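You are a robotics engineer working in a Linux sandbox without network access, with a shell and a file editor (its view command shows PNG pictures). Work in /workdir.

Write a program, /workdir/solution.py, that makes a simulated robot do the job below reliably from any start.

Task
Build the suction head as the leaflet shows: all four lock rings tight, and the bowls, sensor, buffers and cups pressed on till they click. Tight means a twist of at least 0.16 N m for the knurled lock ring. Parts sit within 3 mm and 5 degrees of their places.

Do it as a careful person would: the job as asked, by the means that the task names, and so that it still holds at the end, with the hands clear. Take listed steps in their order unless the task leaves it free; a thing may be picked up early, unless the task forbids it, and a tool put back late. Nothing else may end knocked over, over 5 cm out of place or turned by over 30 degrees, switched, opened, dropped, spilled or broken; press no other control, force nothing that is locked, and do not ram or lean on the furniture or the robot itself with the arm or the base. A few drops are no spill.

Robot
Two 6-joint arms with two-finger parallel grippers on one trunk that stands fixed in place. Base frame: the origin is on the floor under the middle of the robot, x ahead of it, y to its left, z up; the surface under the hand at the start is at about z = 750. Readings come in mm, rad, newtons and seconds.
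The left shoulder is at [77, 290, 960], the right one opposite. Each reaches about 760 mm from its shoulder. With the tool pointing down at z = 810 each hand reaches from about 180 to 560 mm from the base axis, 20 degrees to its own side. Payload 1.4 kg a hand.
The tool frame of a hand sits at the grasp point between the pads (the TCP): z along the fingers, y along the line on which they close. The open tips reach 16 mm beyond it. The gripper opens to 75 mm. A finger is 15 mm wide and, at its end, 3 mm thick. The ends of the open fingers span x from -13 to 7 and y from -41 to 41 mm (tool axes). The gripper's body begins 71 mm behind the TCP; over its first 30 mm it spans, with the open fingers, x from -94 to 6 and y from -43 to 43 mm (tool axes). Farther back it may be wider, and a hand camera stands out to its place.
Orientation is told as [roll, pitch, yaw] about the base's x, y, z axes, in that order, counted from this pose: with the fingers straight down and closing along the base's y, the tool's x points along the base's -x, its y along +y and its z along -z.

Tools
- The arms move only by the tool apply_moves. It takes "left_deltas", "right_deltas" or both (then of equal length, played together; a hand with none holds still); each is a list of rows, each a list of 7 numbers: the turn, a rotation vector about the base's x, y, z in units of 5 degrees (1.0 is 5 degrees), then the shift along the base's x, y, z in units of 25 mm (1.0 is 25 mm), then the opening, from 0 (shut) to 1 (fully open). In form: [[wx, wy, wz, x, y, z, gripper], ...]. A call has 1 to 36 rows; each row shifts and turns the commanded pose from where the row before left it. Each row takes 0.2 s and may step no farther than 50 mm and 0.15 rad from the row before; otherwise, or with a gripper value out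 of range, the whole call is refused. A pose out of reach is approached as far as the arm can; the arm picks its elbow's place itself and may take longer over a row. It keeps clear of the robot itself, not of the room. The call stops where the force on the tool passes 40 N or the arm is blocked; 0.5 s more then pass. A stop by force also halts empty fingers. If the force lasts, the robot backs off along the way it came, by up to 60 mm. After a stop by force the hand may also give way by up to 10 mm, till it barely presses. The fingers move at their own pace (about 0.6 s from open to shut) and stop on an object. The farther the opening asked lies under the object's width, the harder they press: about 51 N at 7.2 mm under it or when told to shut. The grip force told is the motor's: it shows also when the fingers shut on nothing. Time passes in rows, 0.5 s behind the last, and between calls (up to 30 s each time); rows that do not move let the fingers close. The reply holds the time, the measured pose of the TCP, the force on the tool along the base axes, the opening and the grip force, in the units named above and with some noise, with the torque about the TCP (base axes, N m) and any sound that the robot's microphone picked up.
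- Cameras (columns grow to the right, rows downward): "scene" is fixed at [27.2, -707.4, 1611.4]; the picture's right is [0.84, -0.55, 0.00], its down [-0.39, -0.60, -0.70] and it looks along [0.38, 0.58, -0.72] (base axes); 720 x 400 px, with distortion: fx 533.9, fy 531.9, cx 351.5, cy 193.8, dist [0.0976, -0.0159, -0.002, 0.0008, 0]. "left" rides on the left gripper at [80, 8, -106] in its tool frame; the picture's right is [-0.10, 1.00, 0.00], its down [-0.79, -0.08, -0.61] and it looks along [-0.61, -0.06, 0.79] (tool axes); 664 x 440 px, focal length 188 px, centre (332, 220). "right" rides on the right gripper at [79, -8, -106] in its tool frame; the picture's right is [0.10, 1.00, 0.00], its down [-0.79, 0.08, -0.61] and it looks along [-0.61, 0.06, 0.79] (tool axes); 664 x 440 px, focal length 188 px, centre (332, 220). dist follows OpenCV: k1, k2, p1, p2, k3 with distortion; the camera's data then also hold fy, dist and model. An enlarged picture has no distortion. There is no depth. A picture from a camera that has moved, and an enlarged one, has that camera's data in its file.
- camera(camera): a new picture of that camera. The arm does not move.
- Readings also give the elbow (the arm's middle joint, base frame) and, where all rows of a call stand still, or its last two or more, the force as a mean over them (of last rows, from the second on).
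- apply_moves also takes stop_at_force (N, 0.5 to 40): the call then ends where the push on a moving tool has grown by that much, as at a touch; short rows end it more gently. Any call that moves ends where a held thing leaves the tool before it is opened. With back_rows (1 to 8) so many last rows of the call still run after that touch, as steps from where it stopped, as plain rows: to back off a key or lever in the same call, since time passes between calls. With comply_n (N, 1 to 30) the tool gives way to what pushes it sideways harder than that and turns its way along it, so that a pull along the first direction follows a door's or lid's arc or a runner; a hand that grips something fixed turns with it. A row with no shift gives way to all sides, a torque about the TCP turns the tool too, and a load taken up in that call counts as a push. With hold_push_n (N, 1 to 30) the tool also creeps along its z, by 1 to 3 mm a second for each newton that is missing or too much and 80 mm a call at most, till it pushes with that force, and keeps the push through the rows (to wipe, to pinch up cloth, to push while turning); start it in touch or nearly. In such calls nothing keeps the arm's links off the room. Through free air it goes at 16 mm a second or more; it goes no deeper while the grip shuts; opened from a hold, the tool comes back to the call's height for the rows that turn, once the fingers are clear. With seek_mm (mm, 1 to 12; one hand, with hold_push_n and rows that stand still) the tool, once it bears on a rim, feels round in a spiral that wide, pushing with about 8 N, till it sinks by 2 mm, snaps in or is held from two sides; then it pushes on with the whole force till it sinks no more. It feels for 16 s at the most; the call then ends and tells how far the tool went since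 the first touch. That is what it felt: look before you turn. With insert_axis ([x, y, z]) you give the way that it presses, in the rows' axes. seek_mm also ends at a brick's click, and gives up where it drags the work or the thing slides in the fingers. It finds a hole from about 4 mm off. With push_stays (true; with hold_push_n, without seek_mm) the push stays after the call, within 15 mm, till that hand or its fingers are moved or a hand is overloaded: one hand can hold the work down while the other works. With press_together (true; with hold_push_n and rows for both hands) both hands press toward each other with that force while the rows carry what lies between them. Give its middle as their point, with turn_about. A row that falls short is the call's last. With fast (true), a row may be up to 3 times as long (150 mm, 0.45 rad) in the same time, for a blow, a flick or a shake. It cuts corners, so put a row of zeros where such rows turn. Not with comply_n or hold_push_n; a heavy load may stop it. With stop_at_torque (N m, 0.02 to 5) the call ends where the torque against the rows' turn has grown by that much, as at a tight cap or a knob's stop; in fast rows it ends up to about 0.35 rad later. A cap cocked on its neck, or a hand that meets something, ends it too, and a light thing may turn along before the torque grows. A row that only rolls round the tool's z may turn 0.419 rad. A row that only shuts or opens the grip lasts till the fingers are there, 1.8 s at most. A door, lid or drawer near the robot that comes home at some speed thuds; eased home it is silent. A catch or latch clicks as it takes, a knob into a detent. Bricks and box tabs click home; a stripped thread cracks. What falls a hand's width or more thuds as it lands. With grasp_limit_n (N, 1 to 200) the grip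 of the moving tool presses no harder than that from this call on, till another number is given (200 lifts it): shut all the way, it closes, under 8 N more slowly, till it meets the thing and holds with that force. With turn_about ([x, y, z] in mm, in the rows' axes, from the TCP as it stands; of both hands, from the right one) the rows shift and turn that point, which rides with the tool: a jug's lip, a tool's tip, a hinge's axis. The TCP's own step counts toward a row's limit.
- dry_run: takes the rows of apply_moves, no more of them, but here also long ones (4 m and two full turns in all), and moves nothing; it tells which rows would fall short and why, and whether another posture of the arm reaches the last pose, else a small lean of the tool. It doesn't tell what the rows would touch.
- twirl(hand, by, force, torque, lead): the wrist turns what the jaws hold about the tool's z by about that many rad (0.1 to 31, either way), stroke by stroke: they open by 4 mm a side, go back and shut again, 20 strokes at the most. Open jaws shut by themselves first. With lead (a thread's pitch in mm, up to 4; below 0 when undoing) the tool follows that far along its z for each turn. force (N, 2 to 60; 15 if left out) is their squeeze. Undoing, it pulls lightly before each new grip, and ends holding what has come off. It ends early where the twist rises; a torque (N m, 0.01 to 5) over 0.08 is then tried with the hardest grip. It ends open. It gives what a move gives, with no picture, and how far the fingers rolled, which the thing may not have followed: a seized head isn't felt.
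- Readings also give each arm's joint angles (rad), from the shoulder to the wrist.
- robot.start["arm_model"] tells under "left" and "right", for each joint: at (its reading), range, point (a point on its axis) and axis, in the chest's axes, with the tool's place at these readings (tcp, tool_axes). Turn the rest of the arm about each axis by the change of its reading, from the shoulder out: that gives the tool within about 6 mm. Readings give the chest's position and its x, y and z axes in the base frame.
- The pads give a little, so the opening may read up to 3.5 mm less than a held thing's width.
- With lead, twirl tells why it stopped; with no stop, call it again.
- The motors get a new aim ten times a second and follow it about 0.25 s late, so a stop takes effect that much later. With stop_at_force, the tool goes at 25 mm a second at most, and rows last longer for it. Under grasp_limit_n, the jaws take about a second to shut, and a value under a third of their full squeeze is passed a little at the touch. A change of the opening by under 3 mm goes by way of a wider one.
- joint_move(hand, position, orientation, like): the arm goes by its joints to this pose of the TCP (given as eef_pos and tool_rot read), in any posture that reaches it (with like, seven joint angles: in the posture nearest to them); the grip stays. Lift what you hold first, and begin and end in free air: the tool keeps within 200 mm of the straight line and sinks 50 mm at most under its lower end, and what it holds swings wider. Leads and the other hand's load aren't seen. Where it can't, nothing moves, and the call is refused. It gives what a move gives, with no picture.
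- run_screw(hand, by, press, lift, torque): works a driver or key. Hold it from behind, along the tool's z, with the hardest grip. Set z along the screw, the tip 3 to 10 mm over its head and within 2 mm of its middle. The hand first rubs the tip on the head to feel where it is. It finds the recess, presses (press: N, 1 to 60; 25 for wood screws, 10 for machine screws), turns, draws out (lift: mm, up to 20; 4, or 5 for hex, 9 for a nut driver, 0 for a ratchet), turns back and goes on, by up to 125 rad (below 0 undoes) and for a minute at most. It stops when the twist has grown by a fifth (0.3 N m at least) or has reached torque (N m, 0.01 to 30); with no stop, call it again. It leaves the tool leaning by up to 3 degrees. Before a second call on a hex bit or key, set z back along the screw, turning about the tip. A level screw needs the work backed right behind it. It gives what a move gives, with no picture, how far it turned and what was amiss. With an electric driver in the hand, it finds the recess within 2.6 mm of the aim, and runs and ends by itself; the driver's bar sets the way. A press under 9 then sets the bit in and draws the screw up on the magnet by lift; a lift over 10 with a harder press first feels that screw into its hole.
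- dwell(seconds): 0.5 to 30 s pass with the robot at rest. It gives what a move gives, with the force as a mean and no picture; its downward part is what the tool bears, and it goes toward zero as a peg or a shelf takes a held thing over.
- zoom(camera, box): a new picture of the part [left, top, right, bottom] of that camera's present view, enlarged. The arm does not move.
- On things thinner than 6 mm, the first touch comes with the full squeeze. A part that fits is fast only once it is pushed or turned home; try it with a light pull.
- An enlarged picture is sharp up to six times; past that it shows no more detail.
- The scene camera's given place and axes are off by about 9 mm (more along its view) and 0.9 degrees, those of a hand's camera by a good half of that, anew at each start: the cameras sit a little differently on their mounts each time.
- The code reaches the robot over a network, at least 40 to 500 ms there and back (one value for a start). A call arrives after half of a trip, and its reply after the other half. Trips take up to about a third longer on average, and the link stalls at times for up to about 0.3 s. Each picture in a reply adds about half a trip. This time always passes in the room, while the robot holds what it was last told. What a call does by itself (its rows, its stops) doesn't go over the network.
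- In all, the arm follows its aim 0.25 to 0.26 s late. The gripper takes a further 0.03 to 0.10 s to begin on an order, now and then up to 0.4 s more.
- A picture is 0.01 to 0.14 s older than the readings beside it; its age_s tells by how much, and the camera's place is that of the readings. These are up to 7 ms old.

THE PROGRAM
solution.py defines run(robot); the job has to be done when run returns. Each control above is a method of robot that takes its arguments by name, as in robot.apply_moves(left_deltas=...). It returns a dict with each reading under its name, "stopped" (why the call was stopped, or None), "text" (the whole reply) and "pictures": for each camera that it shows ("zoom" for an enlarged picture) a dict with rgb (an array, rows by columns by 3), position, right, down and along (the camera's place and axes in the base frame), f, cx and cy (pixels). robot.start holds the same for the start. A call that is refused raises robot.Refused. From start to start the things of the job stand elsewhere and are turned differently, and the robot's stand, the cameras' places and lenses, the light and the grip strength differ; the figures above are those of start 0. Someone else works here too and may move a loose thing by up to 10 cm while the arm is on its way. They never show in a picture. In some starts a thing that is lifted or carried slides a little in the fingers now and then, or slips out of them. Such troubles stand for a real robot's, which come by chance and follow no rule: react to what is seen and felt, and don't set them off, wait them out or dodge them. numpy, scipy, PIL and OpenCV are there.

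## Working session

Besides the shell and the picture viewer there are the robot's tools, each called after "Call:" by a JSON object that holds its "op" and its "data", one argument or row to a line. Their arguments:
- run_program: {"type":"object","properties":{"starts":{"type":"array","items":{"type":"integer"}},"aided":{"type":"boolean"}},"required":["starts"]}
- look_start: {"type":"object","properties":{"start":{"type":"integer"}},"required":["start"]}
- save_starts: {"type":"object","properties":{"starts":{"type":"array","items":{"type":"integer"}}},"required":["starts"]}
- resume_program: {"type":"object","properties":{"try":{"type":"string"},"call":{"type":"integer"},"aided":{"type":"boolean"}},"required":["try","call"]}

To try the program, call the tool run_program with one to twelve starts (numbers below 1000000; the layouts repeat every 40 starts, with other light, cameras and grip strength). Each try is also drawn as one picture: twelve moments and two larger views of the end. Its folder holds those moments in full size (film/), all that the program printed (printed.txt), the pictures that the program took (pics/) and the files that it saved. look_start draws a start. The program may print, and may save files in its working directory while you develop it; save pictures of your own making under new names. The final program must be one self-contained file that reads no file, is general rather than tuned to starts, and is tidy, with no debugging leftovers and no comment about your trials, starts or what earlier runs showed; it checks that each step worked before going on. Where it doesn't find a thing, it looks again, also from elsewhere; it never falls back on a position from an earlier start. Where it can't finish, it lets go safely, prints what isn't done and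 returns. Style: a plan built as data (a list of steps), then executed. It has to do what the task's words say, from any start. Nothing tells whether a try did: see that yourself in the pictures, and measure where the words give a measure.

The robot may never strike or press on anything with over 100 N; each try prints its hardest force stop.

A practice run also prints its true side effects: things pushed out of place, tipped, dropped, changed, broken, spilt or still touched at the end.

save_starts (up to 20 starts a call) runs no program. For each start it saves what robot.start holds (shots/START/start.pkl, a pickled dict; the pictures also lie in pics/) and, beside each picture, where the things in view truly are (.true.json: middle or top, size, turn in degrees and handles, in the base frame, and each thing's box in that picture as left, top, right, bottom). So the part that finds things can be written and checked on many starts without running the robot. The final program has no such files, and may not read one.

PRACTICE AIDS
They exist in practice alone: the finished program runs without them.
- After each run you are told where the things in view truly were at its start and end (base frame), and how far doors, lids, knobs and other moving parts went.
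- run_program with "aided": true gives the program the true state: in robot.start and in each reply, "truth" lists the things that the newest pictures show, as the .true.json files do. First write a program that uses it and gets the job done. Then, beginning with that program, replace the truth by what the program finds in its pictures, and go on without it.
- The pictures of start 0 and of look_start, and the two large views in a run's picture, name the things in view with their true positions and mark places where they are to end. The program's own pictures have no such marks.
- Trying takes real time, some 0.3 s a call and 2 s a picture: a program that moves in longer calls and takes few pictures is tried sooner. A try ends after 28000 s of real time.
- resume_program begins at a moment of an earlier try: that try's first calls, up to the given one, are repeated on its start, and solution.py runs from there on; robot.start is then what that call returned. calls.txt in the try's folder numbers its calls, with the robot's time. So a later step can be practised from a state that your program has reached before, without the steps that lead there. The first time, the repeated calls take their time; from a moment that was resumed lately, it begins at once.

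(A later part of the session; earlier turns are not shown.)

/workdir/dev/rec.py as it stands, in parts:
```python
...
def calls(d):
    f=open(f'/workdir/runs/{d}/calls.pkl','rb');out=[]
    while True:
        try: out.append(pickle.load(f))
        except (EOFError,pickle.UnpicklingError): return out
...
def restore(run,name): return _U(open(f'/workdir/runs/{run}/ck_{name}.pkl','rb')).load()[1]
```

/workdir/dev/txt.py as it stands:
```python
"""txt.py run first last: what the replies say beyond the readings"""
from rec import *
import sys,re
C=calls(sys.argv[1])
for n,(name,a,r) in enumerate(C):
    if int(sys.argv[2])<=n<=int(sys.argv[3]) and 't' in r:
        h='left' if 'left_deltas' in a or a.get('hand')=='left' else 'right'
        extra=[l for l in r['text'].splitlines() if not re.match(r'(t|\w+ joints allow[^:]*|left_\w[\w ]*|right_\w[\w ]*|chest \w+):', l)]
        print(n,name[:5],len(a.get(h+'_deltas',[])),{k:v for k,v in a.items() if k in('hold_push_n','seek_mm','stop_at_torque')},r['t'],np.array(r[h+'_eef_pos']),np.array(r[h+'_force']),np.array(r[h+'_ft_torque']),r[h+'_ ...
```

Call:
{"op": "run_program", "data": {
  "starts": [0,1,2,3,4,8,12,14,16,17,53,50]
}}

```text
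start 0: the program ran to its end; ended at 1597 s after 1076 calls; force stops 0; side effects: none; picture: runs/024_start0/film.png
truly, at the start (base frame, mm): coil spring middle [434.0, 209.0, 775.0], turned -170.0 degrees; coil spring middle [385.0, -60.0, 775.0], turned -44.0 degrees; coil spring middle [346.0, -20.0, 775.0], turned 67.0 degrees; coil spring middle [440.0, 107.0, 775.0], turned 14.0 degrees; air filter middle [333.0, 206.0, 762.0], turned 98.0 degrees; air filter middle [450.0, -136.0, 774.0], turned -143.0 degrees; knurled lock ring middle [452.0, 271.0, 757.0], turned -22.0 degrees; suction cup middle [440.0, -192.0, 780.0], turned -176.0 degrees; knurled lock ring middle [330.0, 39.0, 757.0], turned -123.0 degrees; suction cup middle [374.0, -349.0, 780.0], turned -76.0 degrees; knurled lock ring middle [507.0, 20.0, 769.0], turned 37.0 degrees; suction cup middle [462.0, -304.0, 780.0], turned -119.0 degrees; knurled lock ring middle [556.0, 12.0, 769.0], turned -71.0 degrees; suction cup middle [591.0, -538.0, 780.0], turned 0.0 degrees; filter bowl middle [539.0, -399.0, 780.0], turned -125.0 degrees; buffer peg middle [435.0, 24.0, 790.0], turned 46.0 degrees
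truly, at the end (base frame, mm): coil spring middle [582.0, -240.0, 807.0], turned 137.0 degrees; coil spring middle [506.0, -240.0, 807.0], turned -147.0 degrees; coil spring middle [507.0, -50.0, 807.0], turned 52.0 degrees; coil spring middle [583.0, -50.0, 807.0], turned 1.0 degrees; air filter middle [575.0, -176.0, 813.0], turned 86.0 degrees; air filter middle [575.0, -114.0, 813.0], turned -121.0 degrees; knurled lock ring middle [507.0, -50.0, 828.0], turned -148.0 degrees; suction cup middle [583.0, -50.0, 855.0], turned -161.0 degrees; knurled lock ring middle [583.0, -240.0, 828.0], turned -116.0 degrees; suction cup middle [507.0, -50.0, 855.0], turned -31.0 degrees; knurled lock ring middle [507.0, -240.0, 828.0], turned -38.0 degrees; suction cup middle [583.0, -240.0, 855.0], turned -127.0 degrees; knurled lock ring middle [583.0, -50.0, 828.0], turned -34.0 degrees; suction cup middle [507.0, -240.0, 855.0], turned 38.0 degrees; filter bowl middle [575.0, -114.0, 813.0], turned -83.0 degrees; buffer peg middle [511.0, -99.0, 808.0], turned 24.0 degrees
wall 3461 cpu 94 done, troubles 3, not in 0, slid 0, MB 276

start 1: the program ran to its end; ended at 1426 s after 1009 calls; force stops 0; side effects: none; picture: runs/024_start1/film.png
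truly, at the start (base frame, mm): coil spring middle [413.0, 52.0, 775.0], turned -16.0 degrees; coil spring middle [307.0, 249.0, 775.0], turned -10.0 degrees; coil spring middle [330.0, -18.0, 775.0], turned 13.0 degrees; coil spring middle [256.0, 146.0, 775.0], turned -107.0 degrees; air filter middle [254.0, 15.0, 774.0], turned 151.0 degrees; air filter middle [396.0, 296.0, 774.0], turned -17.0 degrees; knurled lock ring middle [344.0, 355.0, 757.0], turned 27.0 degrees; suction cup middle [446.0, -256.0, 780.0], turned 66.0 degrees; knurled lock ring middle [228.0, 240.0, 757.0], turned -103.0 degrees; suction cup middle [282.0, -200.0, 780.0], turned 126.0 degrees; knurled lock ring middle [439.0, 130.0, 769.0], turned -34.0 degrees; suction cup middle [254.0, -428.0, 780.0], turned -14.0 degrees; knurled lock ring middle [346.0, 72.0, 769.0], turned 40.0 degrees; suction cup middle [496.0, -420.0, 780.0], turned 58.0 degrees; filter bowl middle [292.0, -295.0, 780.0], turned 12.0 degrees; buffer peg middle [346.0, -207.0, 790.0], turned 168.0 degrees
truly, at the end (base frame, mm): coil spring middle [483.0, -191.0, 807.0], turned -93.0 degrees; coil spring middle [407.0, 0.0, 807.0], turned -41.0 degrees; coil spring middle [483.0, 0.0, 807.0], turned 35.0 degrees; coil spring middle [406.0, -190.0, 807.0], turned -150.0 degrees; air filter middle [475.0, -64.0, 813.0], turned 123.0 degrees; air filter middle [475.0, -126.0, 813.0], turned -63.0 degrees; knurled lock ring middle [408.0, 0.0, 828.0], turned -33.0 degrees; suction cup middle [484.0, 0.0, 855.0], turned 29.0 degrees; knurled lock ring middle [407.0, -190.0, 828.0], turned 159.0 degrees; suction cup middle [483.0, -190.0, 855.0], turned 96.0 degrees; knurled lock ring middle [483.0, -190.0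, 828.0], turned -79.0 degrees; suction cup middle [407.0, -190.0, 855.0], turned 39.0 degrees; knurled lock ring middle [484.0, 0.0, 828.0], turned 19.0 degrees; suction cup middle [408.0, 0.0, 855.0], turned 118.0 degrees; filter bowl middle [475.0, -64.0, 813.0], turned -3.0 degrees; buffer peg middle [411.0, -141.0, 808.0], turned 176.0 degrees
wall 3118 cpu 62 done, troubles 1, not in 0, slid 0, MB 279

start 2: the program ran to its end; ended at 1454 s after 956 calls; force stops 0; side effects: sh cup1 on the floor; picture: runs/024_start2/film.png
truly, at the start (base frame, mm): coil spring middle [309.0, 37.0, 775.0], turned 11.0 degrees; coil spring middle [423.0, -2.0, 775.0], turned 63.0 degrees; coil spring middle [232.0, 89.0, 763.0], turned -135.0 degrees; coil spring middle [320.0, 129.0, 775.0], turned -138.0 degrees; air filter middle [366.0, 89.0, 774.0], turned -43.0 degrees; air filter middle [256.0, -103.0, 774.0], turned -13.0 degrees; knurled lock ring middle [235.0, 219.0, 760.0], turned 146.0 degrees; suction cup middle [370.0, -345.0, 780.0], turned -90.0 degrees; knurled lock ring middle [359.0, 176.0, 769.0], turned 46.0 degrees; suction cup middle [226.0, -371.0, 765.0], turned 94.0 degrees; knurled lock ring middle [423.0, 80.0, 769.0], turned -162.0 degrees; suction cup middle [433.0, -316.0, 780.0], turned 152.0 degrees; knurled lock ring middle [355.0, -69.0, 769.0], turned 116.0 degrees; suction cup middle [500.0, -418.0, 780.0], turned 98.0 degrees; filter bowl middle [302.0, -278.0, 780.0], turned -130.0 degrees; buffer peg middle [293.0, 183.0, 790.0], turned 124.0 degrees
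truly, at the end (base frame, mm): coil spring middle [483.0, -51.0, 807.0], turned -2.0 degrees; coil spring middle [483.0, -240.0, 807.0], turned -18.0 degrees; coil spring middle [406.0, -240.0, 807.0], turned 164.0 degrees; coil spring middle [407.0, -50.0, 807.0], turned -154.0 degrees; air filter middle [475.0, -114.0, 813.0], turned -65.0 degrees; air filter middle [474.0, -176.0, 813.0], turned -14.0 degrees; knurled lock ring middle [406.0, -240.0, 828.0], turned 144.0 degrees; suction cup middle [483.0, -240.0, 855.0], turned -68.0 degrees; knurled lock ring middle [407.0, -50.0, 828.0], turned 23.0 degrees; suction cup middle [206.0, -1187.0, 18.0], turned 42.0 degrees; knurled lock ring middle [483.0, -50.0, 828.0], turned -177.0 degrees; suction cup middle [483.0, -50.0, 855.0], turned -178.0 degrees; knurled lock ring middle [482.0, -240.0, 828.0], turned 123.0 degrees; suction cup middle [407.0, -50.0, 855.0], turned 143.0 degrees; filter bowl middle [475.0, -114.0, 813.0], turned -109.0 degrees; buffer peg middle [411.0, -99.0, 808.0], turned 79.0 degrees
wall 3082 cpu 66 FAILED at 22 press on the cup at (-38.0, -95.0), troubles 13, not in 1, slid 0, MB 287

start 3: the program ran to its end; ended at 1400 s after 898 calls; force stops 0; side effects: none; picture: runs/024_start3/film.png
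truly, at the start (base frame, mm): coil spring middle [412.0, 85.0, 775.0], turned -96.0 degrees; coil spring middle [231.0, 55.0, 763.0], turned -137.0 degrees; coil spring middle [314.0, 59.0, 775.0], turned 38.0 degrees; coil spring middle [360.0, -145.0, 775.0], turned -145.0 degrees; air filter middle [299.0, 123.0, 774.0], turned -15.0 degrees; air filter middle [425.0, 267.0, 762.0], turned -90.0 degrees; knurled lock ring middle [452.0, 189.0, 769.0], turned 127.0 degrees; suction cup middle [227.0, -430.0, 765.0], turned 38.0 degrees; knurled lock ring middle [453.0, -27.0, 769.0], turned 53.0 degrees; suction cup middle [337.0, -335.0, 780.0], turned -32.0 degrees; knurled lock ring middle [295.0, -38.0, 769.0], turned -105.0 degrees; suction cup middle [402.0, -404.0, 780.0], turned 37.0 degrees; knurled lock ring middle [340.0, -24.0, 769.0], turned 171.0 degrees; suction cup middle [479.0, -564.0, 780.0], turned 89.0 degrees; filter bowl middle [507.0, -414.0, 780.0], turned 10.0 degrees; buffer peg middle [359.0, -77.0, 790.0], turned -134.0 degrees
truly, at the end (base frame, mm): coil spring middle [483.0, -101.0, 807.0], turned -119.0 degrees; coil spring middle [407.0, -290.0, 807.0], turned 155.0 degrees; coil spring middle [482.0, -290.0, 807.0], turned -67.0 degrees; coil spring middle [407.0, -100.0, 807.0], turned -119.0 degrees; air filter middle [475.0, -164.0, 813.0], turned -53.0 degrees; air filter middle [475.0, -226.0, 813.0], turned -83.0 degrees; knurled lock ring middle [407.0, -290.0, 828.0], turned 67.0 degrees; suction cup middle [407.0, -290.0, 855.0], turned -79.0 degrees; knurled lock ring middle [483.0, -100.0, 828.0], turned 2.0 degrees; suction cup middle [483.0, -100.0, 855.0], turned 5.0 degrees; knurled lock ring middle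 [483.0, -290.0, 828.0], turned -150.0 degrees; suction cup middle [483.0, -290.0, 855.0], turned 51.0 degrees; knurled lock ring middle [407.0, -100.0, 828.0], turned -173.0 degrees; suction cup middle [407.0, -100.0, 855.0], turned 149.0 degrees; filter bowl middle [475.0, -164.0, 813.0], turned 40.0 degrees; buffer peg middle [411.0, -149.0, 808.0], turned -127.0 degrees
wall 3046 cpu 63 done, troubles 0, not in 3, slid 0, MB 286

start 4: the program ran to its end; ended at 1473 s after 1037 calls; force stops 0; side effects: none; picture: runs/024_start4/film.png
truly, at the start (base frame, mm): coil spring middle [467.0, 135.0, 775.0], turned 6.0 degrees; coil spring middle [405.0, -68.0, 775.0], turned 72.0 degrees; coil spring middle [415.0, 42.0, 775.0], turned -178.0 degrees; coil spring middle [372.0, 300.0, 775.0], turned -104.0 degrees; air filter middle [373.0, 20.0, 774.0], turned 135.0 degrees; air filter middle [310.0, -110.0, 774.0], turned -121.0 degrees; knurled lock ring middle [285.0, 44.0, 761.0], turned 158.0 degrees; suction cup middle [349.0, -344.0, 780.0], turned -164.0 degrees; knurled lock ring middle [438.0, 351.0, 757.0], turned 88.0 degrees; suction cup middle [345.0, -243.0, 780.0], turned -47.0 degrees; knurled lock ring middle [415.0, 124.0, 769.0], turned 8.0 degrees; suction cup middle [476.0, -285.0, 780.0], turned 175.0 degrees; knurled lock ring middle [348.0, 185.0, 769.0], turned 121.0 degrees; suction cup middle [529.0, -483.0, 780.0], turned 61.0 degrees; filter bowl middle [574.0, -282.0, 780.0], turned -18.0 degrees; buffer peg middle [278.0, -217.0, 778.0], turned -107.0 degrees
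truly, at the end (base frame, mm): coil spring middle [534.0, 0.0, 807.0], turned -9.0 degrees; coil spring middle [533.0, -190.0, 807.0], turned 86.0 degrees; coil spring middle [459.0, 1.0, 807.0], turned -170.0 degrees; coil spring middle [457.0, -190.0, 807.0], turned 164.0 degrees; air filter middle [525.0, -126.0, 813.0], turned 110.0 degrees; air filter middle [525.0, -64.0, 813.0], turned -119.0 degrees; knurled lock ring middle [457.0, -190.0, 828.0], turned -63.0 degrees; suction cup middle [458.0, 0.0, 855.0], turned -110.0 degrees; knurled lock ring middle [458.0, 0.0, 828.0], turned 36.0 degrees; suction cup middle [533.0, -190.0, 855.0], turned -46.0 degrees; knurled lock ring middle [534.0, 0.0, 828.0], turned -7.0 degrees; suction cup middle [534.0, 0.0, 855.0], turned -155.0 degrees; knurled lock ring middle [533.0, -190.0, 828.0], turned 77.0 degrees; suction cup middle [457.0, -190.0, 855.0], turned 91.0 degrees; filter bowl middle [525.0, -126.0, 813.0], turned 5.0 degrees; buffer peg middle [462.0, -49.0, 808.0], turned -145.0 degrees
wall 3269 cpu 75 done, troubles 2, not in 1, slid 0, MB 278

start 8: the program ran to its end; ended at 1347 s after 921 calls; force stops 0; side effects: none; picture: runs/024_start8/film.png
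truly, at the start (base frame, mm): coil spring middle [352.0, -112.0, 775.0], turned -131.0 degrees; coil spring middle [261.0, 67.0, 775.0], turned -41.0 degrees; coil spring middle [253.0, 276.0, 775.0], turned 68.0 degrees; coil spring middle [275.0, 233.0, 775.0], turned 72.0 degrees; air filter middle [355.0, 358.0, 762.0], turned 16.0 degrees; air filter middle [251.0, -40.0, 774.0], turned -9.0 degrees; knurled lock ring middle [305.0, 61.0, 769.0], turned 100.0 degrees; suction cup middle [423.0, -260.0, 780.0], turned -79.0 degrees; knurled lock ring middle [361.0, 83.0, 769.0], turned -96.0 degrees; suction cup middle [453.0, -395.0, 780.0], turned 19.0 degrees; knurled lock ring middle [445.0, 316.0, 761.0], turned -103.0 degrees; suction cup middle [250.0, -417.0, 780.0], turned -16.0 degrees; knurled lock ring middle [315.0, 171.0, 769.0], turned 106.0 degrees; suction cup middle [534.0, -384.0, 780.0], turned -106.0 degrees; filter bowl middle [484.0, -274.0, 780.0], turned -166.0 degrees; buffer peg middle [251.0, 157.0, 790.0], turned -66.0 degrees
truly, at the end (base frame, mm): coil spring middle [407.0, -190.0, 807.0], turned 14.0 degrees; coil spring middle [483.0, -190.0, 807.0], turned 11.0 degrees; air filter middle [474.0, -126.0, 813.0], turned -44.0 degrees; air filter middle [474.0, -64.0, 813.0], turned -39.0 degrees; knurled lock ring middle [482.0, -190.0, 828.0], turned 56.0 degrees; suction cup middle [483.0, 0.0, 855.0], turned 3.0 degrees; knurled lock ring middle [483.0, 0.0, 828.0], turned -119.0 degrees; suction cup middle [483.0, -190.0, 855.0], turned 50.0 degrees; knurled lock ring middle [406.0, -190.0, 828.0], turned 120.0 degrees; suction cup middle [407.0, -190.0, 855.0], turned 29.0 degrees; knurled lock ring middle [407.0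, 0.0, 828.0], turned 98.0 degrees; suction cup middle [407.0, 0.0, 855.0], turned -46.0 degrees; filter bowl middle [475.0, -64.0, 813.0], turned -136.0 degrees; buffer peg middle [411.0, -141.0, 808.0], turned -133.0 degrees; filter bowl middle [475.0, -126.0, 813.0], turned -149.0 degrees; buffer peg middle [411.0, -49.0, 808.0], turned 72.0 degrees
wall 2956 cpu 53 done, troubles 0, not in 0, slid 1, MB 279

start 12: the program ran to its end; ended at 1456 s after 985 calls; force stops 0; side effects: none; picture: runs/024_start12/film.png
truly, at the start (base frame, mm): coil spring middle [284.0, 233.0, 775.0], turned 111.0 degrees; coil spring middle [323.0, 118.0, 775.0], turned -9.0 degrees; coil spring middle [311.0, 310.0, 775.0], turned 126.0 degrees; coil spring middle [359.0, 317.0, 775.0], turned 177.0 degrees; air filter middle [445.0, 239.0, 774.0], turned -159.0 degrees; air filter middle [352.0, 393.0, 762.0], turned -123.0 degrees; knurled lock ring middle [261.0, 87.0, 769.0], turned -29.0 degrees; suction cup middle [307.0, -156.0, 780.0], turned -103.0 degrees; knurled lock ring middle [437.0, 415.0, 757.0], turned -17.0 degrees; suction cup middle [267.0, -310.0, 780.0], turned -4.0 degrees; knurled lock ring middle [234.0, 270.0, 763.0], turned 87.0 degrees; suction cup middle [547.0, -299.0, 768.0], turned -69.0 degrees; knurled lock ring middle [448.0, 118.0, 769.0], turned -167.0 degrees; suction cup middle [532.0, -429.0, 780.0], turned 114.0 degrees; filter bowl middle [364.0, -279.0, 780.0], turned 39.0 degrees; buffer peg middle [246.0, 33.0, 790.0], turned 62.0 degrees
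truly, at the end (base frame, mm): coil spring middle [406.0, -139.0, 807.0], turned 1.0 degrees; coil spring middle [483.0, 51.0, 807.0], turned -8.0 degrees; coil spring middle [407.0, 51.0, 807.0], turned 87.0 degrees; coil spring middle [483.0, -141.0, 807.0], turned 103.0 degrees; air filter middle [475.0, -13.0, 813.0], turned -121.0 degrees; air filter middle [475.0, -76.0, 813.0], turned 177.0 degrees; knurled lock ring middle [483.0, 50.0, 828.0], turned 45.0 degrees; suction cup middle [483.0, 50.0, 855.0], turned -73.0 degrees; knurled lock ring middle [483.0, -140.0, 828.0], turned -77.0 degrees; suction cup middle [483.0, -140.0, 855.0], turned 34.0 degrees; knurled lock ring middle [407.0, 50.0, 828.0], turned -124.0 degrees; suction cup middle [407.0, 50.0, 855.0], turned -28.0 degrees; knurled lock ring middle [407.0, -140.0, 828.0], turned 150.0 degrees; suction cup middle [407.0, -140.0, 855.0], turned 151.0 degrees; filter bowl middle [475.0, -76.0, 813.0], turned 39.0 degrees; buffer peg middle [411.0, 1.0, 808.0], turned 16.0 degrees
wall 3090 cpu 80 done, troubles 3, not in 0, slid 0, MB 277

start 14: the program ran to its end; ended at 1728 s after 1095 calls; force stops 0; side effects: none; picture: runs/024_start14/film.png
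truly, at the start (base frame, mm): coil spring middle [444.0, 374.0, 757.0], turned 1.0 degrees; coil spring middle [502.0, 383.0, 763.0], turned 127.0 degrees; coil spring middle [560.0, 212.0, 775.0], turned -113.0 degrees; coil spring middle [336.0, 103.0, 763.0], turned -148.0 degrees; air filter middle [359.0, 255.0, 774.0], turned -107.0 degrees; air filter middle [352.0, 324.0, 774.0], turned -169.0 degrees; knurled lock ring middle [436.0, -33.0, 769.0], turned -61.0 degrees; suction cup middle [326.0, -146.0, 765.0], turned -78.0 degrees; knurled lock ring middle [368.0, 205.0, 769.0], turned -44.0 degrees; suction cup middle [417.0, -282.0, 780.0], turned -23.0 degrees; knurled lock ring middle [417.0, 263.0, 769.0], turned -126.0 degrees; suction cup middle [529.0, -390.0, 780.0], turned 50.0 degrees; knurled lock ring middle [523.0, 312.0, 769.0], turned -171.0 degrees; suction cup middle [631.0, -366.0, 780.0], turned -39.0 degrees; filter bowl middle [433.0, -173.0, 780.0], turned -38.0 degrees; buffer peg middle [482.0, 318.0, 790.0], turned -119.0 degrees
truly, at the end (base frame, mm): coil spring middle [508.0, 49.0, 807.0], turned -165.0 degrees; coil spring middle [583.0, 50.0, 807.0], turned 96.0 degrees; coil spring middle [507.0, -140.0, 807.0], turned 157.0 degrees; coil spring middle [582.0, -141.0, 807.0], turned -140.0 degrees; air filter middle [576.0, -14.0, 813.0], turned -149.0 degrees; air filter middle [575.0, -77.0, 813.0], turned -158.0 degrees; knurled lock ring middle [584.0, 50.0, 828.0], turned -91.0 degrees; suction cup middle [507.0, -140.0, 855.0], turned -146.0 degrees; knurled lock ring middle [583.0, -140.0, 828.0], turned -83.0 degrees; suction cup middle [584.0, 49.0, 855.0], turned -15.0 degrees; knurled lock ring middle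 [508.0, 50.0, 828.0], turned -170.0 degrees; suction cup middle [583.0, -140.0, 855.0], turned 87.0 degrees; knurled lock ring middle [507.0, -140.0, 828.0], turned 69.0 degrees; suction cup middle [508.0, 50.0, 855.0], turned 6.0 degrees; filter bowl middle [575.0, -14.0, 813.0], turned -8.0 degrees; buffer peg middle [511.0, -91.0, 808.0], turned -134.0 degrees
wall 3677 cpu 77 done, troubles 1, not in 0, slid 1, MB 285

start 16: the program ran to its end; ended at 1724 s after 1018 calls; force stops 0; side effects: none; picture: runs/024_start16/film.png
truly, at the start (base frame, mm): coil spring middle [250.0, 99.0, 775.0], turned -122.0 degrees; coil spring middle [231.0, 191.0, 763.0], turned -155.0 degrees; coil spring middle [309.0, 389.0, 763.0], turned 48.0 degrees; coil spring middle [397.0, 374.0, 763.0], turned -22.0 degrees; air filter middle [261.0, -57.0, 774.0], turned 114.0 degrees; air filter middle [265.0, 167.0, 774.0], turned 92.0 degrees; knurled lock ring middle [450.0, 405.0, 757.0], turned 99.0 degrees; suction cup middle [270.0, 19.0, 780.0], turned -138.0 degrees; knurled lock ring middle [322.0, 183.0, 769.0], turned 156.0 degrees; suction cup middle [225.0, -238.0, 765.0], turned -89.0 degrees; knurled lock ring middle [317.0, 242.0, 769.0], turned 176.0 degrees; suction cup middle [291.0, -137.0, 780.0], turned -66.0 degrees; knurled lock ring middle [300.0, 331.0, 769.0], turned -44.0 degrees; suction cup middle [455.0, -432.0, 780.0], turned 82.0 degrees; filter bowl middle [431.0, -231.0, 780.0], turned -157.0 degrees; buffer peg middle [259.0, 278.0, 790.0], turned 76.0 degrees
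truly, at the end (base frame, mm): coil spring middle [483.0, 50.0, 807.0], turned -78.0 degrees; coil spring middle [407.0, -140.0, 807.0], turned 150.0 degrees; coil spring middle [408.0, 50.0, 807.0], turned -6.0 degrees; coil spring middle [483.0, -141.0, 807.0], turned -143.0 degrees; air filter middle [476.0, -76.0, 813.0], turned 142.0 degrees; air filter middle [475.0, -15.0, 813.0], turned 68.0 degrees; knurled lock ring middle [407.0, -140.0, 828.0], turned 31.0 degrees; knurled lock ring middle [484.0, 50.0, 828.0], turned 141.0 degrees; suction cup middle [407.0, -140.0, 855.0], turned -166.0 degrees; knurled lock ring middle [483.0, -140.0, 828.0], turned 86.0 degrees; suction cup middle [483.0, -140.0, 855.0], turned -89.0 degrees; knurled lock ring middle [408.0, 50.0, 828.0], turned -98.0 degrees; suction cup middle [408.0, 50.0, 855.0], turned 142.0 degrees; filter bowl middle [475.0, -14.0, 813.0], turned -134.0 degrees; buffer peg middle [411.0, -91.0, 808.0], turned 61.0 degrees; filter bowl middle [475.0, -76.0, 813.0], turned -31.0 degrees
wall 3522 cpu 87 done, troubles 1, not in 3, slid 0, MB 286

start 17: the program ran to its end; ended at 1490 s after 1011 calls; force stops 0; side effects: none; picture: runs/024_start17/film.png
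truly, at the start (base frame, mm): coil spring middle [397.0, 60.0, 775.0], turned 5.0 degrees; coil spring middle [449.0, 147.0, 775.0], turned -3.0 degrees; coil spring middle [280.0, 86.0, 757.0], turned 90.0 degrees; coil spring middle [308.0, 134.0, 775.0], turned -156.0 degrees; air filter middle [346.0, 132.0, 774.0], turned -123.0 degrees; air filter middle [332.0, 187.0, 774.0], turned 180.0 degrees; knurled lock ring middle [399.0, 263.0, 769.0], turned -104.0 degrees; suction cup middle [305.0, -119.0, 780.0], turned 155.0 degrees; knurled lock ring middle [281.0, -26.0, 763.0], turned 89.0 degrees; suction cup middle [356.0, -191.0, 780.0], turned -176.0 degrees; knurled lock ring middle [493.0, 157.0, 769.0], turned 70.0 degrees; suction cup middle [564.0, -171.0, 780.0], turned -18.0 degrees; knurled lock ring middle [373.0, 442.0, 757.0], turned 2.0 degrees; suction cup middle [548.0, -297.0, 780.0], turned -137.0 degrees; filter bowl middle [447.0, -277.0, 780.0], turned -114.0 degrees; buffer peg middle [404.0, -88.0, 790.0], turned -90.0 degrees
truly, at the end (base frame, mm): coil spring middle [533.0, 100.0, 807.0], turned -2.0 degrees; coil spring middle [533.0, -91.0, 807.0], turned 49.0 degrees; coil spring middle [457.0, -90.0, 807.0], turned 35.0 degrees; coil spring middle [458.0, 100.0, 807.0], turned -180.0 degrees; air filter middle [525.0, 36.0, 813.0], turned -146.0 degrees; air filter middle [525.0, -26.0, 813.0], turned 149.0 degrees; knurled lock ring middle [534.0, 100.0, 828.0], turned -126.0 degrees; suction cup middle [457.0, -90.0, 855.0], turned 154.0 degrees; knurled lock ring middle [457.0, -90.0, 828.0], turned -30.0 degrees; suction cup middle [533.0, -90.0, 855.0], turned -169.0 degrees; knurled lock ring middle [533.0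, -90.0, 828.0], turned 123.0 degrees; suction cup middle [534.0, 99.0, 855.0], turned 5.0 degrees; knurled lock ring middle [458.0, 100.0, 828.0], turned -50.0 degrees; suction cup middle [458.0, 100.0, 855.0], turned -92.0 degrees; filter bowl middle [525.0, -26.0, 813.0], turned -84.0 degrees; buffer peg middle [461.0, 51.0, 808.0], turned -105.0 degrees
wall 3268 cpu 71 done, troubles 0, not in 0, slid 0, MB 275

start 53: the program ran to its end; ended at 1981 s after 1071 calls; force stops 0; side effects: none; picture: runs/024_start53/film.png
truly, at the start (base frame, mm): coil spring middle [280.0, 2.0, 763.0], turned -12.0 degrees; coil spring middle [496.0, 318.0, 763.0], turned 86.0 degrees; coil spring middle [339.0, 201.0, 775.0], turned -116.0 degrees; coil spring middle [299.0, 279.0, 775.0], turned -147.0 degrees; air filter middle [322.0, 157.0, 774.0], turned 88.0 degrees; air filter middle [271.0, 109.0, 759.0], turned 90.0 degrees; knurled lock ring middle [493.0, 252.0, 769.0], turned 32.0 degrees; suction cup middle [363.0, -401.0, 780.0], turned 93.0 degrees; knurled lock ring middle [311.0, 48.0, 769.0], turned 145.0 degrees; suction cup middle [384.0, -294.0, 780.0], turned -96.0 degrees; knurled lock ring middle [400.0, 359.0, 757.0], turned 66.0 degrees; suction cup middle [301.0, -361.0, 780.0], turned -55.0 degrees; knurled lock ring middle [445.0, 170.0, 769.0], turned -67.0 degrees; suction cup middle [504.0, -494.0, 780.0], turned -144.0 degrees; filter bowl middle [546.0, -325.0, 780.0], turned 173.0 degrees; buffer peg middle [440.0, -242.0, 790.0], turned 170.0 degrees
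truly, at the end (base frame, mm): coil spring middle [457.0, -190.0, 807.0], turned -106.0 degrees; coil spring middle [458.0, 0.0, 807.0], turned -44.0 degrees; coil spring middle [533.0, -1.0, 807.0], turned 170.0 degrees; coil spring middle [532.0, -191.0, 807.0], turned 153.0 degrees; air filter middle [525.0, -65.0, 813.0], turned 55.0 degrees; air filter middle [525.0, -126.0, 813.0], turned 76.0 degrees; knurled lock ring middle [458.0, 0.0, 828.0], turned -64.0 degrees; suction cup middle [533.0, -190.0, 855.0], turned 123.0 degrees; knurled lock ring middle [533.0, -190.0, 828.0], turned 100.0 degrees; suction cup middle [534.0, 0.0, 855.0], turned -66.0 degrees; knurled lock ring middle [457.0, -190.0, 828.0], turned 36.0 degrees; suction cup middle [458.0, 0.0, 855.0], turned 12.0 degrees; knurled lock ring middle [534.0, 0.0, 828.0], turned -81.0 degrees; suction cup middle [457.0, -190.0, 855.0], turned -100.0 degrees; filter bowl middle [525.0, -126.0, 813.0], turned -165.0 degrees; buffer peg middle [461.0, -49.0, 808.0], turned -86.0 degrees
wall 3931 cpu 86 done, troubles 0, not in 0, slid 2, MB 290

start 50: the program ran to its end; ended at 1595 s after 1002 calls; force stops 0; side effects: none; picture: runs/024_start50/film.png
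truly, at the start (base frame, mm): coil spring middle [440.0, 195.0, 775.0], turned 101.0 degrees; coil spring middle [442.0, 394.0, 763.0], turned -151.0 degrees; coil spring middle [302.0, 371.0, 757.0], turned -179.0 degrees; coil spring middle [430.0, 103.0, 775.0], turned -63.0 degrees; air filter middle [368.0, 375.0, 762.0], turned -146.0 degrees; air filter middle [407.0, 316.0, 774.0], turned -77.0 degrees; knurled lock ring middle [352.0, -127.0, 769.0], turned 71.0 degrees; suction cup middle [311.0, -342.0, 780.0], turned 126.0 degrees; knurled lock ring middle [342.0, 91.0, 769.0], turned -7.0 degrees; suction cup middle [402.0, -347.0, 780.0], turned 2.0 degrees; knurled lock ring middle [234.0, 281.0, 760.0], turned 30.0 degrees; suction cup middle [247.0, -266.0, 780.0], turned 79.0 degrees; knurled lock ring middle [235.0, 177.0, 761.0], turned -158.0 degrees; suction cup middle [476.0, -419.0, 780.0], turned -84.0 degrees; filter bowl middle [301.0, -173.0, 780.0], turned 91.0 degrees; buffer peg middle [451.0, 279.0, 790.0], turned 29.0 degrees
truly, at the end (base frame, mm): coil spring middle [483.0, 50.0, 807.0], turned 19.0 degrees; coil spring middle [407.0, 50.0, 807.0], turned 157.0 degrees; coil spring middle [407.0, -140.0, 807.0], turned 7.0 degrees; coil spring middle [484.0, -140.0, 807.0], turned -38.0 degrees; air filter middle [475.0, -76.0, 813.0], turned 78.0 degrees; air filter middle [475.0, -14.0, 813.0], turned -106.0 degrees; knurled lock ring middle [483.0, -140.0, 828.0], turned 93.0 degrees; suction cup middle [483.0, -140.0, 855.0], turned 163.0 degrees; knurled lock ring middle [483.0, 50.0, 828.0], turned 1.0 degrees; suction cup middle [484.0, 50.0, 855.0], turned 47.0 degrees; knurled lock ring middle [407.0, -140.0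, 828.0], turned -98.0 degrees; suction cup middle [407.0, -140.0, 855.0], turned 123.0 degrees; knurled lock ring middle [407.0, 50.0, 828.0], turned 8.0 degrees; suction cup middle [407.0, 50.0, 855.0], turned -24.0 degrees; filter bowl middle [475.0, -14.0, 813.0], turned 121.0 degrees; buffer peg middle [411.0, -91.0, 808.0], turned -31.0 degrees
wall 3337 cpu 82 done, troubles 0, not in 1, slid 1, MB 284
```

```bash
cd /workdir/runs; for r in 024_*; do echo $r; grep -B0 -A1 -E '^(slip|press|tighten|clearing)' $r/dev.txt | grep -v '^--' | paste - - | cut -c1-200; done; awk '/^STEP 22/,0' 024_start2/dev.txt | grep -v -E 'guess|patches|slipped' | cut -c1-200 | head -60
```

```text
024_start0
slip on the ring at (38.0, 95.0): the ring has slipped from the fingers	TROUBLE 206
slip on the ring at (38.0, 95.0): the ring is not between the fingers	TROUBLE 229
slip on the ring at (-38.0, -95.0): the ring is gone from its place	TROUBLE 602
024_start1
tighten the ring at (-38.0, 95.0): the arm does not get there	TROUBLE 465
024_start12
slip on the ring at (38.0, 95.0): the ring is not between the fingers	TROUBLE 178
tighten the ring at (-38.0, 95.0): the arm does not get there	TROUBLE 504
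slip on the ring at (-38.0, -95.0): the ring is gone from its place	TROUBLE 532
024_start14
slip on the spring at (38.0, 95.0): the spring is not between the fingers	TROUBLE 67
024_start16
press on the bowl at (30.0, 31.0): the bowl is gone from its place	TROUBLE 668
024_start17
024_start2
press on the cup at (-38.0, -95.0): the arm was stopped in row 9 (right hand): the held thing left the tool; the commanded pose is now the measured one	TROUBLE 898
press on the cup at (-38.0, -95.0): the arm does not get there	TROUBLE 903
press on the cup at (-38.0, -95.0): the arm does not get there	TROUBLE 907
press on the cup at (-38.0, -95.0): the arm does not get there	TROUBLE 911
press on the cup at (-38.0, -95.0): the arm does not get there	TROUBLE 915
press on the cup at (-38.0, -95.0): the arm does not get there	TROUBLE 919
press on the cup at (-38.0, -95.0): the arm does not get there	TROUBLE 923
press on the cup at (-38.0, -95.0): the arm does not get there	TROUBLE 927
press on the cup at (-38.0, -95.0): the arm does not get there	TROUBLE 931
press on the cup at (-38.0, -95.0): the arm does not get there	TROUBLE 935
press on the cup at (-38.0, -95.0): the arm does not get there	TROUBLE 939
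press on the cup at (-38.0, -95.0): the arm does not get there	TROUBLE 943
press on the cup at (-38.0, -95.0): the arm does not get there	TROUBLE 947
clearing the hands: the arm does not get there	  SHORT 954
clearing the hands: the arm does not get there	
024_start3
024_start4
slip on the filter at (30.0, 31.0): the filter is not between the fingers	TROUBLE 610
slip on the filter at (30.0, -31.0): the filter is gone from its place	TROUBLE 665
024_start50
024_start53
024_start8
STEP 22 press on the cup at (-38.0, -95.0) t 1368.3
    LOOSE 0.92 0.9 [-1.18 -0.24  1.25  0.34  0.02  0.33]
  inspect cup 0.33 0.78 [-0.96  0.09  0.27]
pick cup [-220.88 -226.23    3.46] [-0.95  0.11  0.28] right tilt -70 cost 6.2 direct
  confirm cup 0.75 0.92 [-203.88 -227.5    -1.59] moved [-0.17  0.63 -0.02]
  land [-0.96  0.05  0.09]
  at part [-2.48 -1.31 -0.43]
  hold 0.81 0.91 w 38.4 [-0.02 -0.18 -0.96 -0.3   1.47 -0.  ]
press on the cup at (-38.0, -95.0): the arm was stopped in row 9 (right hand): the held thing left the tool; the commanded pose is now the measured one
TROUBLE 898
  SHORT 902
press on the cup at (-38.0, -95.0): the arm does not get there
TROUBLE 903
  SHORT 906
press on the cup at (-38.0, -95.0): the arm does not get there
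TROUBLE 907
  SHORT 910
press on the cup at (-38.0, -95.0): the arm does not get there
TROUBLE 911
  SHORT 914
press on the cup at (-38.0, -95.0): the arm does not get there
TROUBLE 915
  SHORT 918
press on the cup at (-38.0, -95.0): the arm does not get there
TROUBLE 919
  SHORT 922
press on the cup at (-38.0, -95.0): the arm does not get there
TROUBLE 923
  SHORT 926
press on the cup at (-38.0, -95.0): the arm does not get there
TROUBLE 927
  SHORT 930
press on the cup at (-38.0, -95.0): the arm does not get there
TROUBLE 931
  SHORT 934
press on the cup at (-38.0, -95.0): the arm does not get there
TROUBLE 935
  SHORT 938
press on the cup at (-38.0, -95.0): the arm does not get there
TROUBLE 939
  SHORT 942
press on the cup at (-38.0, -95.0): the arm does not get there
TROUBLE 943
  SHORT 946
press on the cup at (-38.0, -95.0): the arm does not get there
TROUBLE 947
  SHORT 950
clearing the hands: the arm does not get there
  SHORT 954
clearing the hands: the arm does not get there
```

```bash
cd /workdir/dev; python txt.py 024_start2 886 906 | cut -c1-420;  python - <<'E'
from rec import *
C=calls('024_start2')
for n in range(890,904):
    r=C[n][2]
    if 't' in r: print(n,C[n][0][:5],len(C[n][1].get('right_deltas',[])),r.get('right_eef_pos'),r['right_tool_rot'],np.round(np.array(r['right_joint angles'])[[0,1,3,4,5,6]],2).tolist(),r['right_grasp_force'])
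print([n for n in range(880,905) if C[n][2].get('pictures')])
print(restore('024_start2','22')[0].arms[1].chain.limits)
E
echo; python txt.py 024_start1 460 466 | cut -c1-420; python txt.py 024_start12 500 505 | cut -c1-420
```

```text
887 apply 17 {} 1383.3 [ 216.  -370.6  846.9] [-0.4  1.1  1.6] [-0.05  0.06 -0.04] 54.6 
890 apply 1 {} 1385.0 [ 214.3 -369.3  817.5] [0.8 0.6 1.3] [-0.03  0.13 -0.03] 54.6 
891 apply 5 {} 1386.7 [ 212.6 -369.9  802.7] [-1.4  0.5  2.5] [0.03 0.03 0.  ] 54.6 
892 apply 4 {} 1388.2 [ 209.3 -367.9  782.1] [0.5 0.7 2.2] [ 0.01  0.03 -0.01] 54.6 
894 apply 1 {} 1390.0 [ 208.1 -367.4  781.3] [0.4 1.4 2.3] [-0.02  0.03  0.  ] 38.4 
895 apply 6 {} 1391.9 [ 214.  -369.8  815.3] [-0.7  0.1 -2.6] [-0.05 -0.02  0.03] 38.4 
896 apply 2 {} 1393.0 [ 215.8 -370.8  854.2] [ 0.5 -0.1 -2.5] [-0.07 -0.06  0.02] 38.4 
898 apply 24 {} 1395.8 [ 246.  -343.5 1001.4] [ 4.4 -0.8  2.1] [ 0.03 -0.08 -0.04] 0.0 heard: thud, thud, thud, thud | stopped in row 9 (right hand): the held thing left the tool; the commanded pose is now the measured one
899 apply 1 {} 1396.7 [ 245.8 -343.5 1001.6] [ 3.3 -0.7  1.8] [ 0.01  0.02 -0.07] 0.0 heard: thud
900 apply 2 {} 1397.8 [ 245.7 -343.5 1001.5] [ 2.4 -1.3  0.9] [ 0.04  0.03 -0.08] 0.0 
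901 apply 1 {} 1398.9 [ 245.5 -343.6 1001.4] [ 1.8 -0.6  1. ] [ 0.04 -0.04 -0.02] 9.9 
902 apply 6 {} 1400.4 [ 246.  -342.8 1012.4] [-0.7  0.8 -2.9] [ 0.01 -0.05  0.01] 9.9 right hand out of reach, approached as far as the arm can: row 4 (row 4: joint 4 at its end (1 is at the shoulder); short by 4.0 mm and 0.0 rad)
903 joint 0 {} 1401.3 [ 246.2 -343.  1012.3] [-0.2  0.3  0.3] [ 0.   -0.04 -0.02] 9.9 
904 apply 1 {} 1402.3 [ 246.1 -343.  1012.3] [-0.3  0.7 -0.5] [ 0.02 -0.04 -0.03] 9.9 
905 apply 2 {} 1403.4 [ 246.1 -342.9 1012.3] [-0.2 -1.   0.6] [0.03 0.   0.01] 9.9 
906 apply 5 {} 1404.3 [ 246.5 -343.  1014.2] [-3.8  2.1 -2.3] [-0.01 -0.08  0.01] 9.9 right hand out of reach, approached as far as the arm can: row 1 (row 1: joint 4 at its end (1 is at the shoulder); short by 4.0 mm and 0.0 rad)
890 apply 1 [214.3, -369.3, 817.5] [0.26, -0.01, -0.162] [-0.56, 0.09, 2.46, 0.68, 1.33, -0.41] 0.0
891 apply 5 [212.6, -369.9, 802.7] [0.264, -0.007, -0.168] [-0.57, 0.14, 2.49, 0.61, 1.33, -0.41] 0.0
892 apply 4 [209.3, -367.9, 782.1] [0.265, -0.005, -0.168] [-0.57, 0.21, 2.53, 0.5, 1.32, -0.41] 0.1
894 apply 1 [208.1, -367.4, 781.3] [0.269, 0.0, -0.171] [-0.57, 0.22, 2.53, 0.5, 1.32, -0.42] 54.3
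895 apply 6 [214.0, -369.8, 815.3] [0.265, -0.01, -0.165] [-0.56, 0.1, 2.46, 0.67, 1.32, -0.41] 53.7
896 apply 2 [215.8, -370.8, 854.2] [0.26, -0.021, -0.165] [-0.56, -0.01, 2.39, 0.85, 1.32, -0.41] 54.1
898 apply 24 [246.0, -343.5, 1001.4] [0.417, 0.072, -0.342] [-0.53, -0.04, 1.86, 1.48, 1.17, -0.2] 41.2
899 apply 1 [245.8, -343.5, 1001.6] [0.419, 0.072, -0.34] [-0.53, -0.05, 1.86, 1.48, 1.17, -0.2] 41.5
900 apply 2 [245.7, -343.5, 1001.5] [0.419, 0.072, -0.34] [-0.53, -0.05, 1.86, 1.48, 1.17, -0.2] 41.5
901 apply 1 [245.5, -343.6, 1001.4] [0.415, 0.071, -0.335] [-0.52, -0.05, 1.86, 1.48, 1.18, -0.21] 0.1
902 apply 6 [246.0, -342.8, 1012.4] [0.415, 0.07, -0.335] [-0.52, -0.05, 1.82, 1.52, 1.18, -0.2] 0.1
903 joint 0 [246.2, -343.0, 1012.3] [0.415, 0.07, -0.335] [-0.52, -0.04, 1.82, 1.52, 1.18, -0.2] 0.1
[880, 882, 883, 885, 886, 888, 889, 893, 897]
[[-2.58  3.02]
 [-1.54  2.06]
 [ 0.03  3.05]
 [-1.54  1.54]
 [ 0.03  3.11]
 [-2.06  2.06]]

460 apply 3 {} 689.5 [407.   -2.5 841.5] [-4.8  2.8 -0.2] [0.03 0.08 0.33] 24.7 
461 apply 3 {} 690.6 [407.9  -1.2 841.3] [-6.8  2.8 -0.3] [ 0.02 -0.1   0.55] 24.7 
462 apply 1 {} 692.3 [407.5  -1.4 841.4] [-0.8  0.6  0. ] [-0.02 -0.05  0.01] 35.6 left hand out of reach, approached as far as the arm can: row 1 (row 1: the arm can't take that pose from this posture; short by 0.0 mm and 0.052 rad)
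463 apply 2 {} 693.3 [409.2   0.8 839.3] [ 3.2 -2.1 -1.1] [ 0.02 -0.06 -0.06] 35.6 
464 apply 5 {} 694.0 [409.9   1.3 840.4] [ 3.6 -1.5 -1.4] [ 0.01 -0.03 -0.06] 35.6 left hand out of reach, approached as far as the arm can: row 1 (row 1: joint 6 at its end (1 is at the shoulder); short by 6.0 mm and 0.052 rad)
465 joint 0 {} 694.8 [409.1   1.3 839.9] [-1.   0.9 -0.1] [0.02 0.01 0.01] 35.6 
466 apply 1 {} 695.6 [409.1   1.3 840. ] [-0.4  0.   0. ] [ 0.    0.02 -0.01] 35.6 
500 apply 3 {} 768.5 [408.3  50.5 838.3] [-5.2  2.3  0.4] [ 0.11 -0.19  0.46] 24.4 
501 apply 1 {} 769.9 [408.1  50.7 838.4] [0.1 0.6 0.8] [ 0.03 -0.02 -0.04] 36.5 left hand out of reach, approached as far as the arm can: row 1 (row 1: the arm can't take that pose from this posture; short by 0.0 mm and 0.052 rad)
502 apply 2 {} 770.9 [407.3  47.9 839. ] [ 5.6 -3.3 -0.8] [ 0.07  0.03 -0.06] 36.5 
503 apply 5 {} 771.7 [407.1  48.4 838.9] [ 3.3 -1.4 -1. ] [ 0.03 -0.05 -0.01] 36.5 left hand out of reach, approached as far as the arm can: row 1 (row 1: joint 6 at its end (1 is at the shoulder); short by 8.0 mm and 0.052 rad)
504 joint 0 {} 772.5 [407.4  48.4 838.2] [-2.   1.9  1. ] [-0.01  0.01 -0.02] 36.5 
505 apply 1 {} 773.4 [407.4  48.4 838.4] [ 1.2 -0.2 -0.3] [ 0.02 -0.03  0.  ] 36.5 
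```

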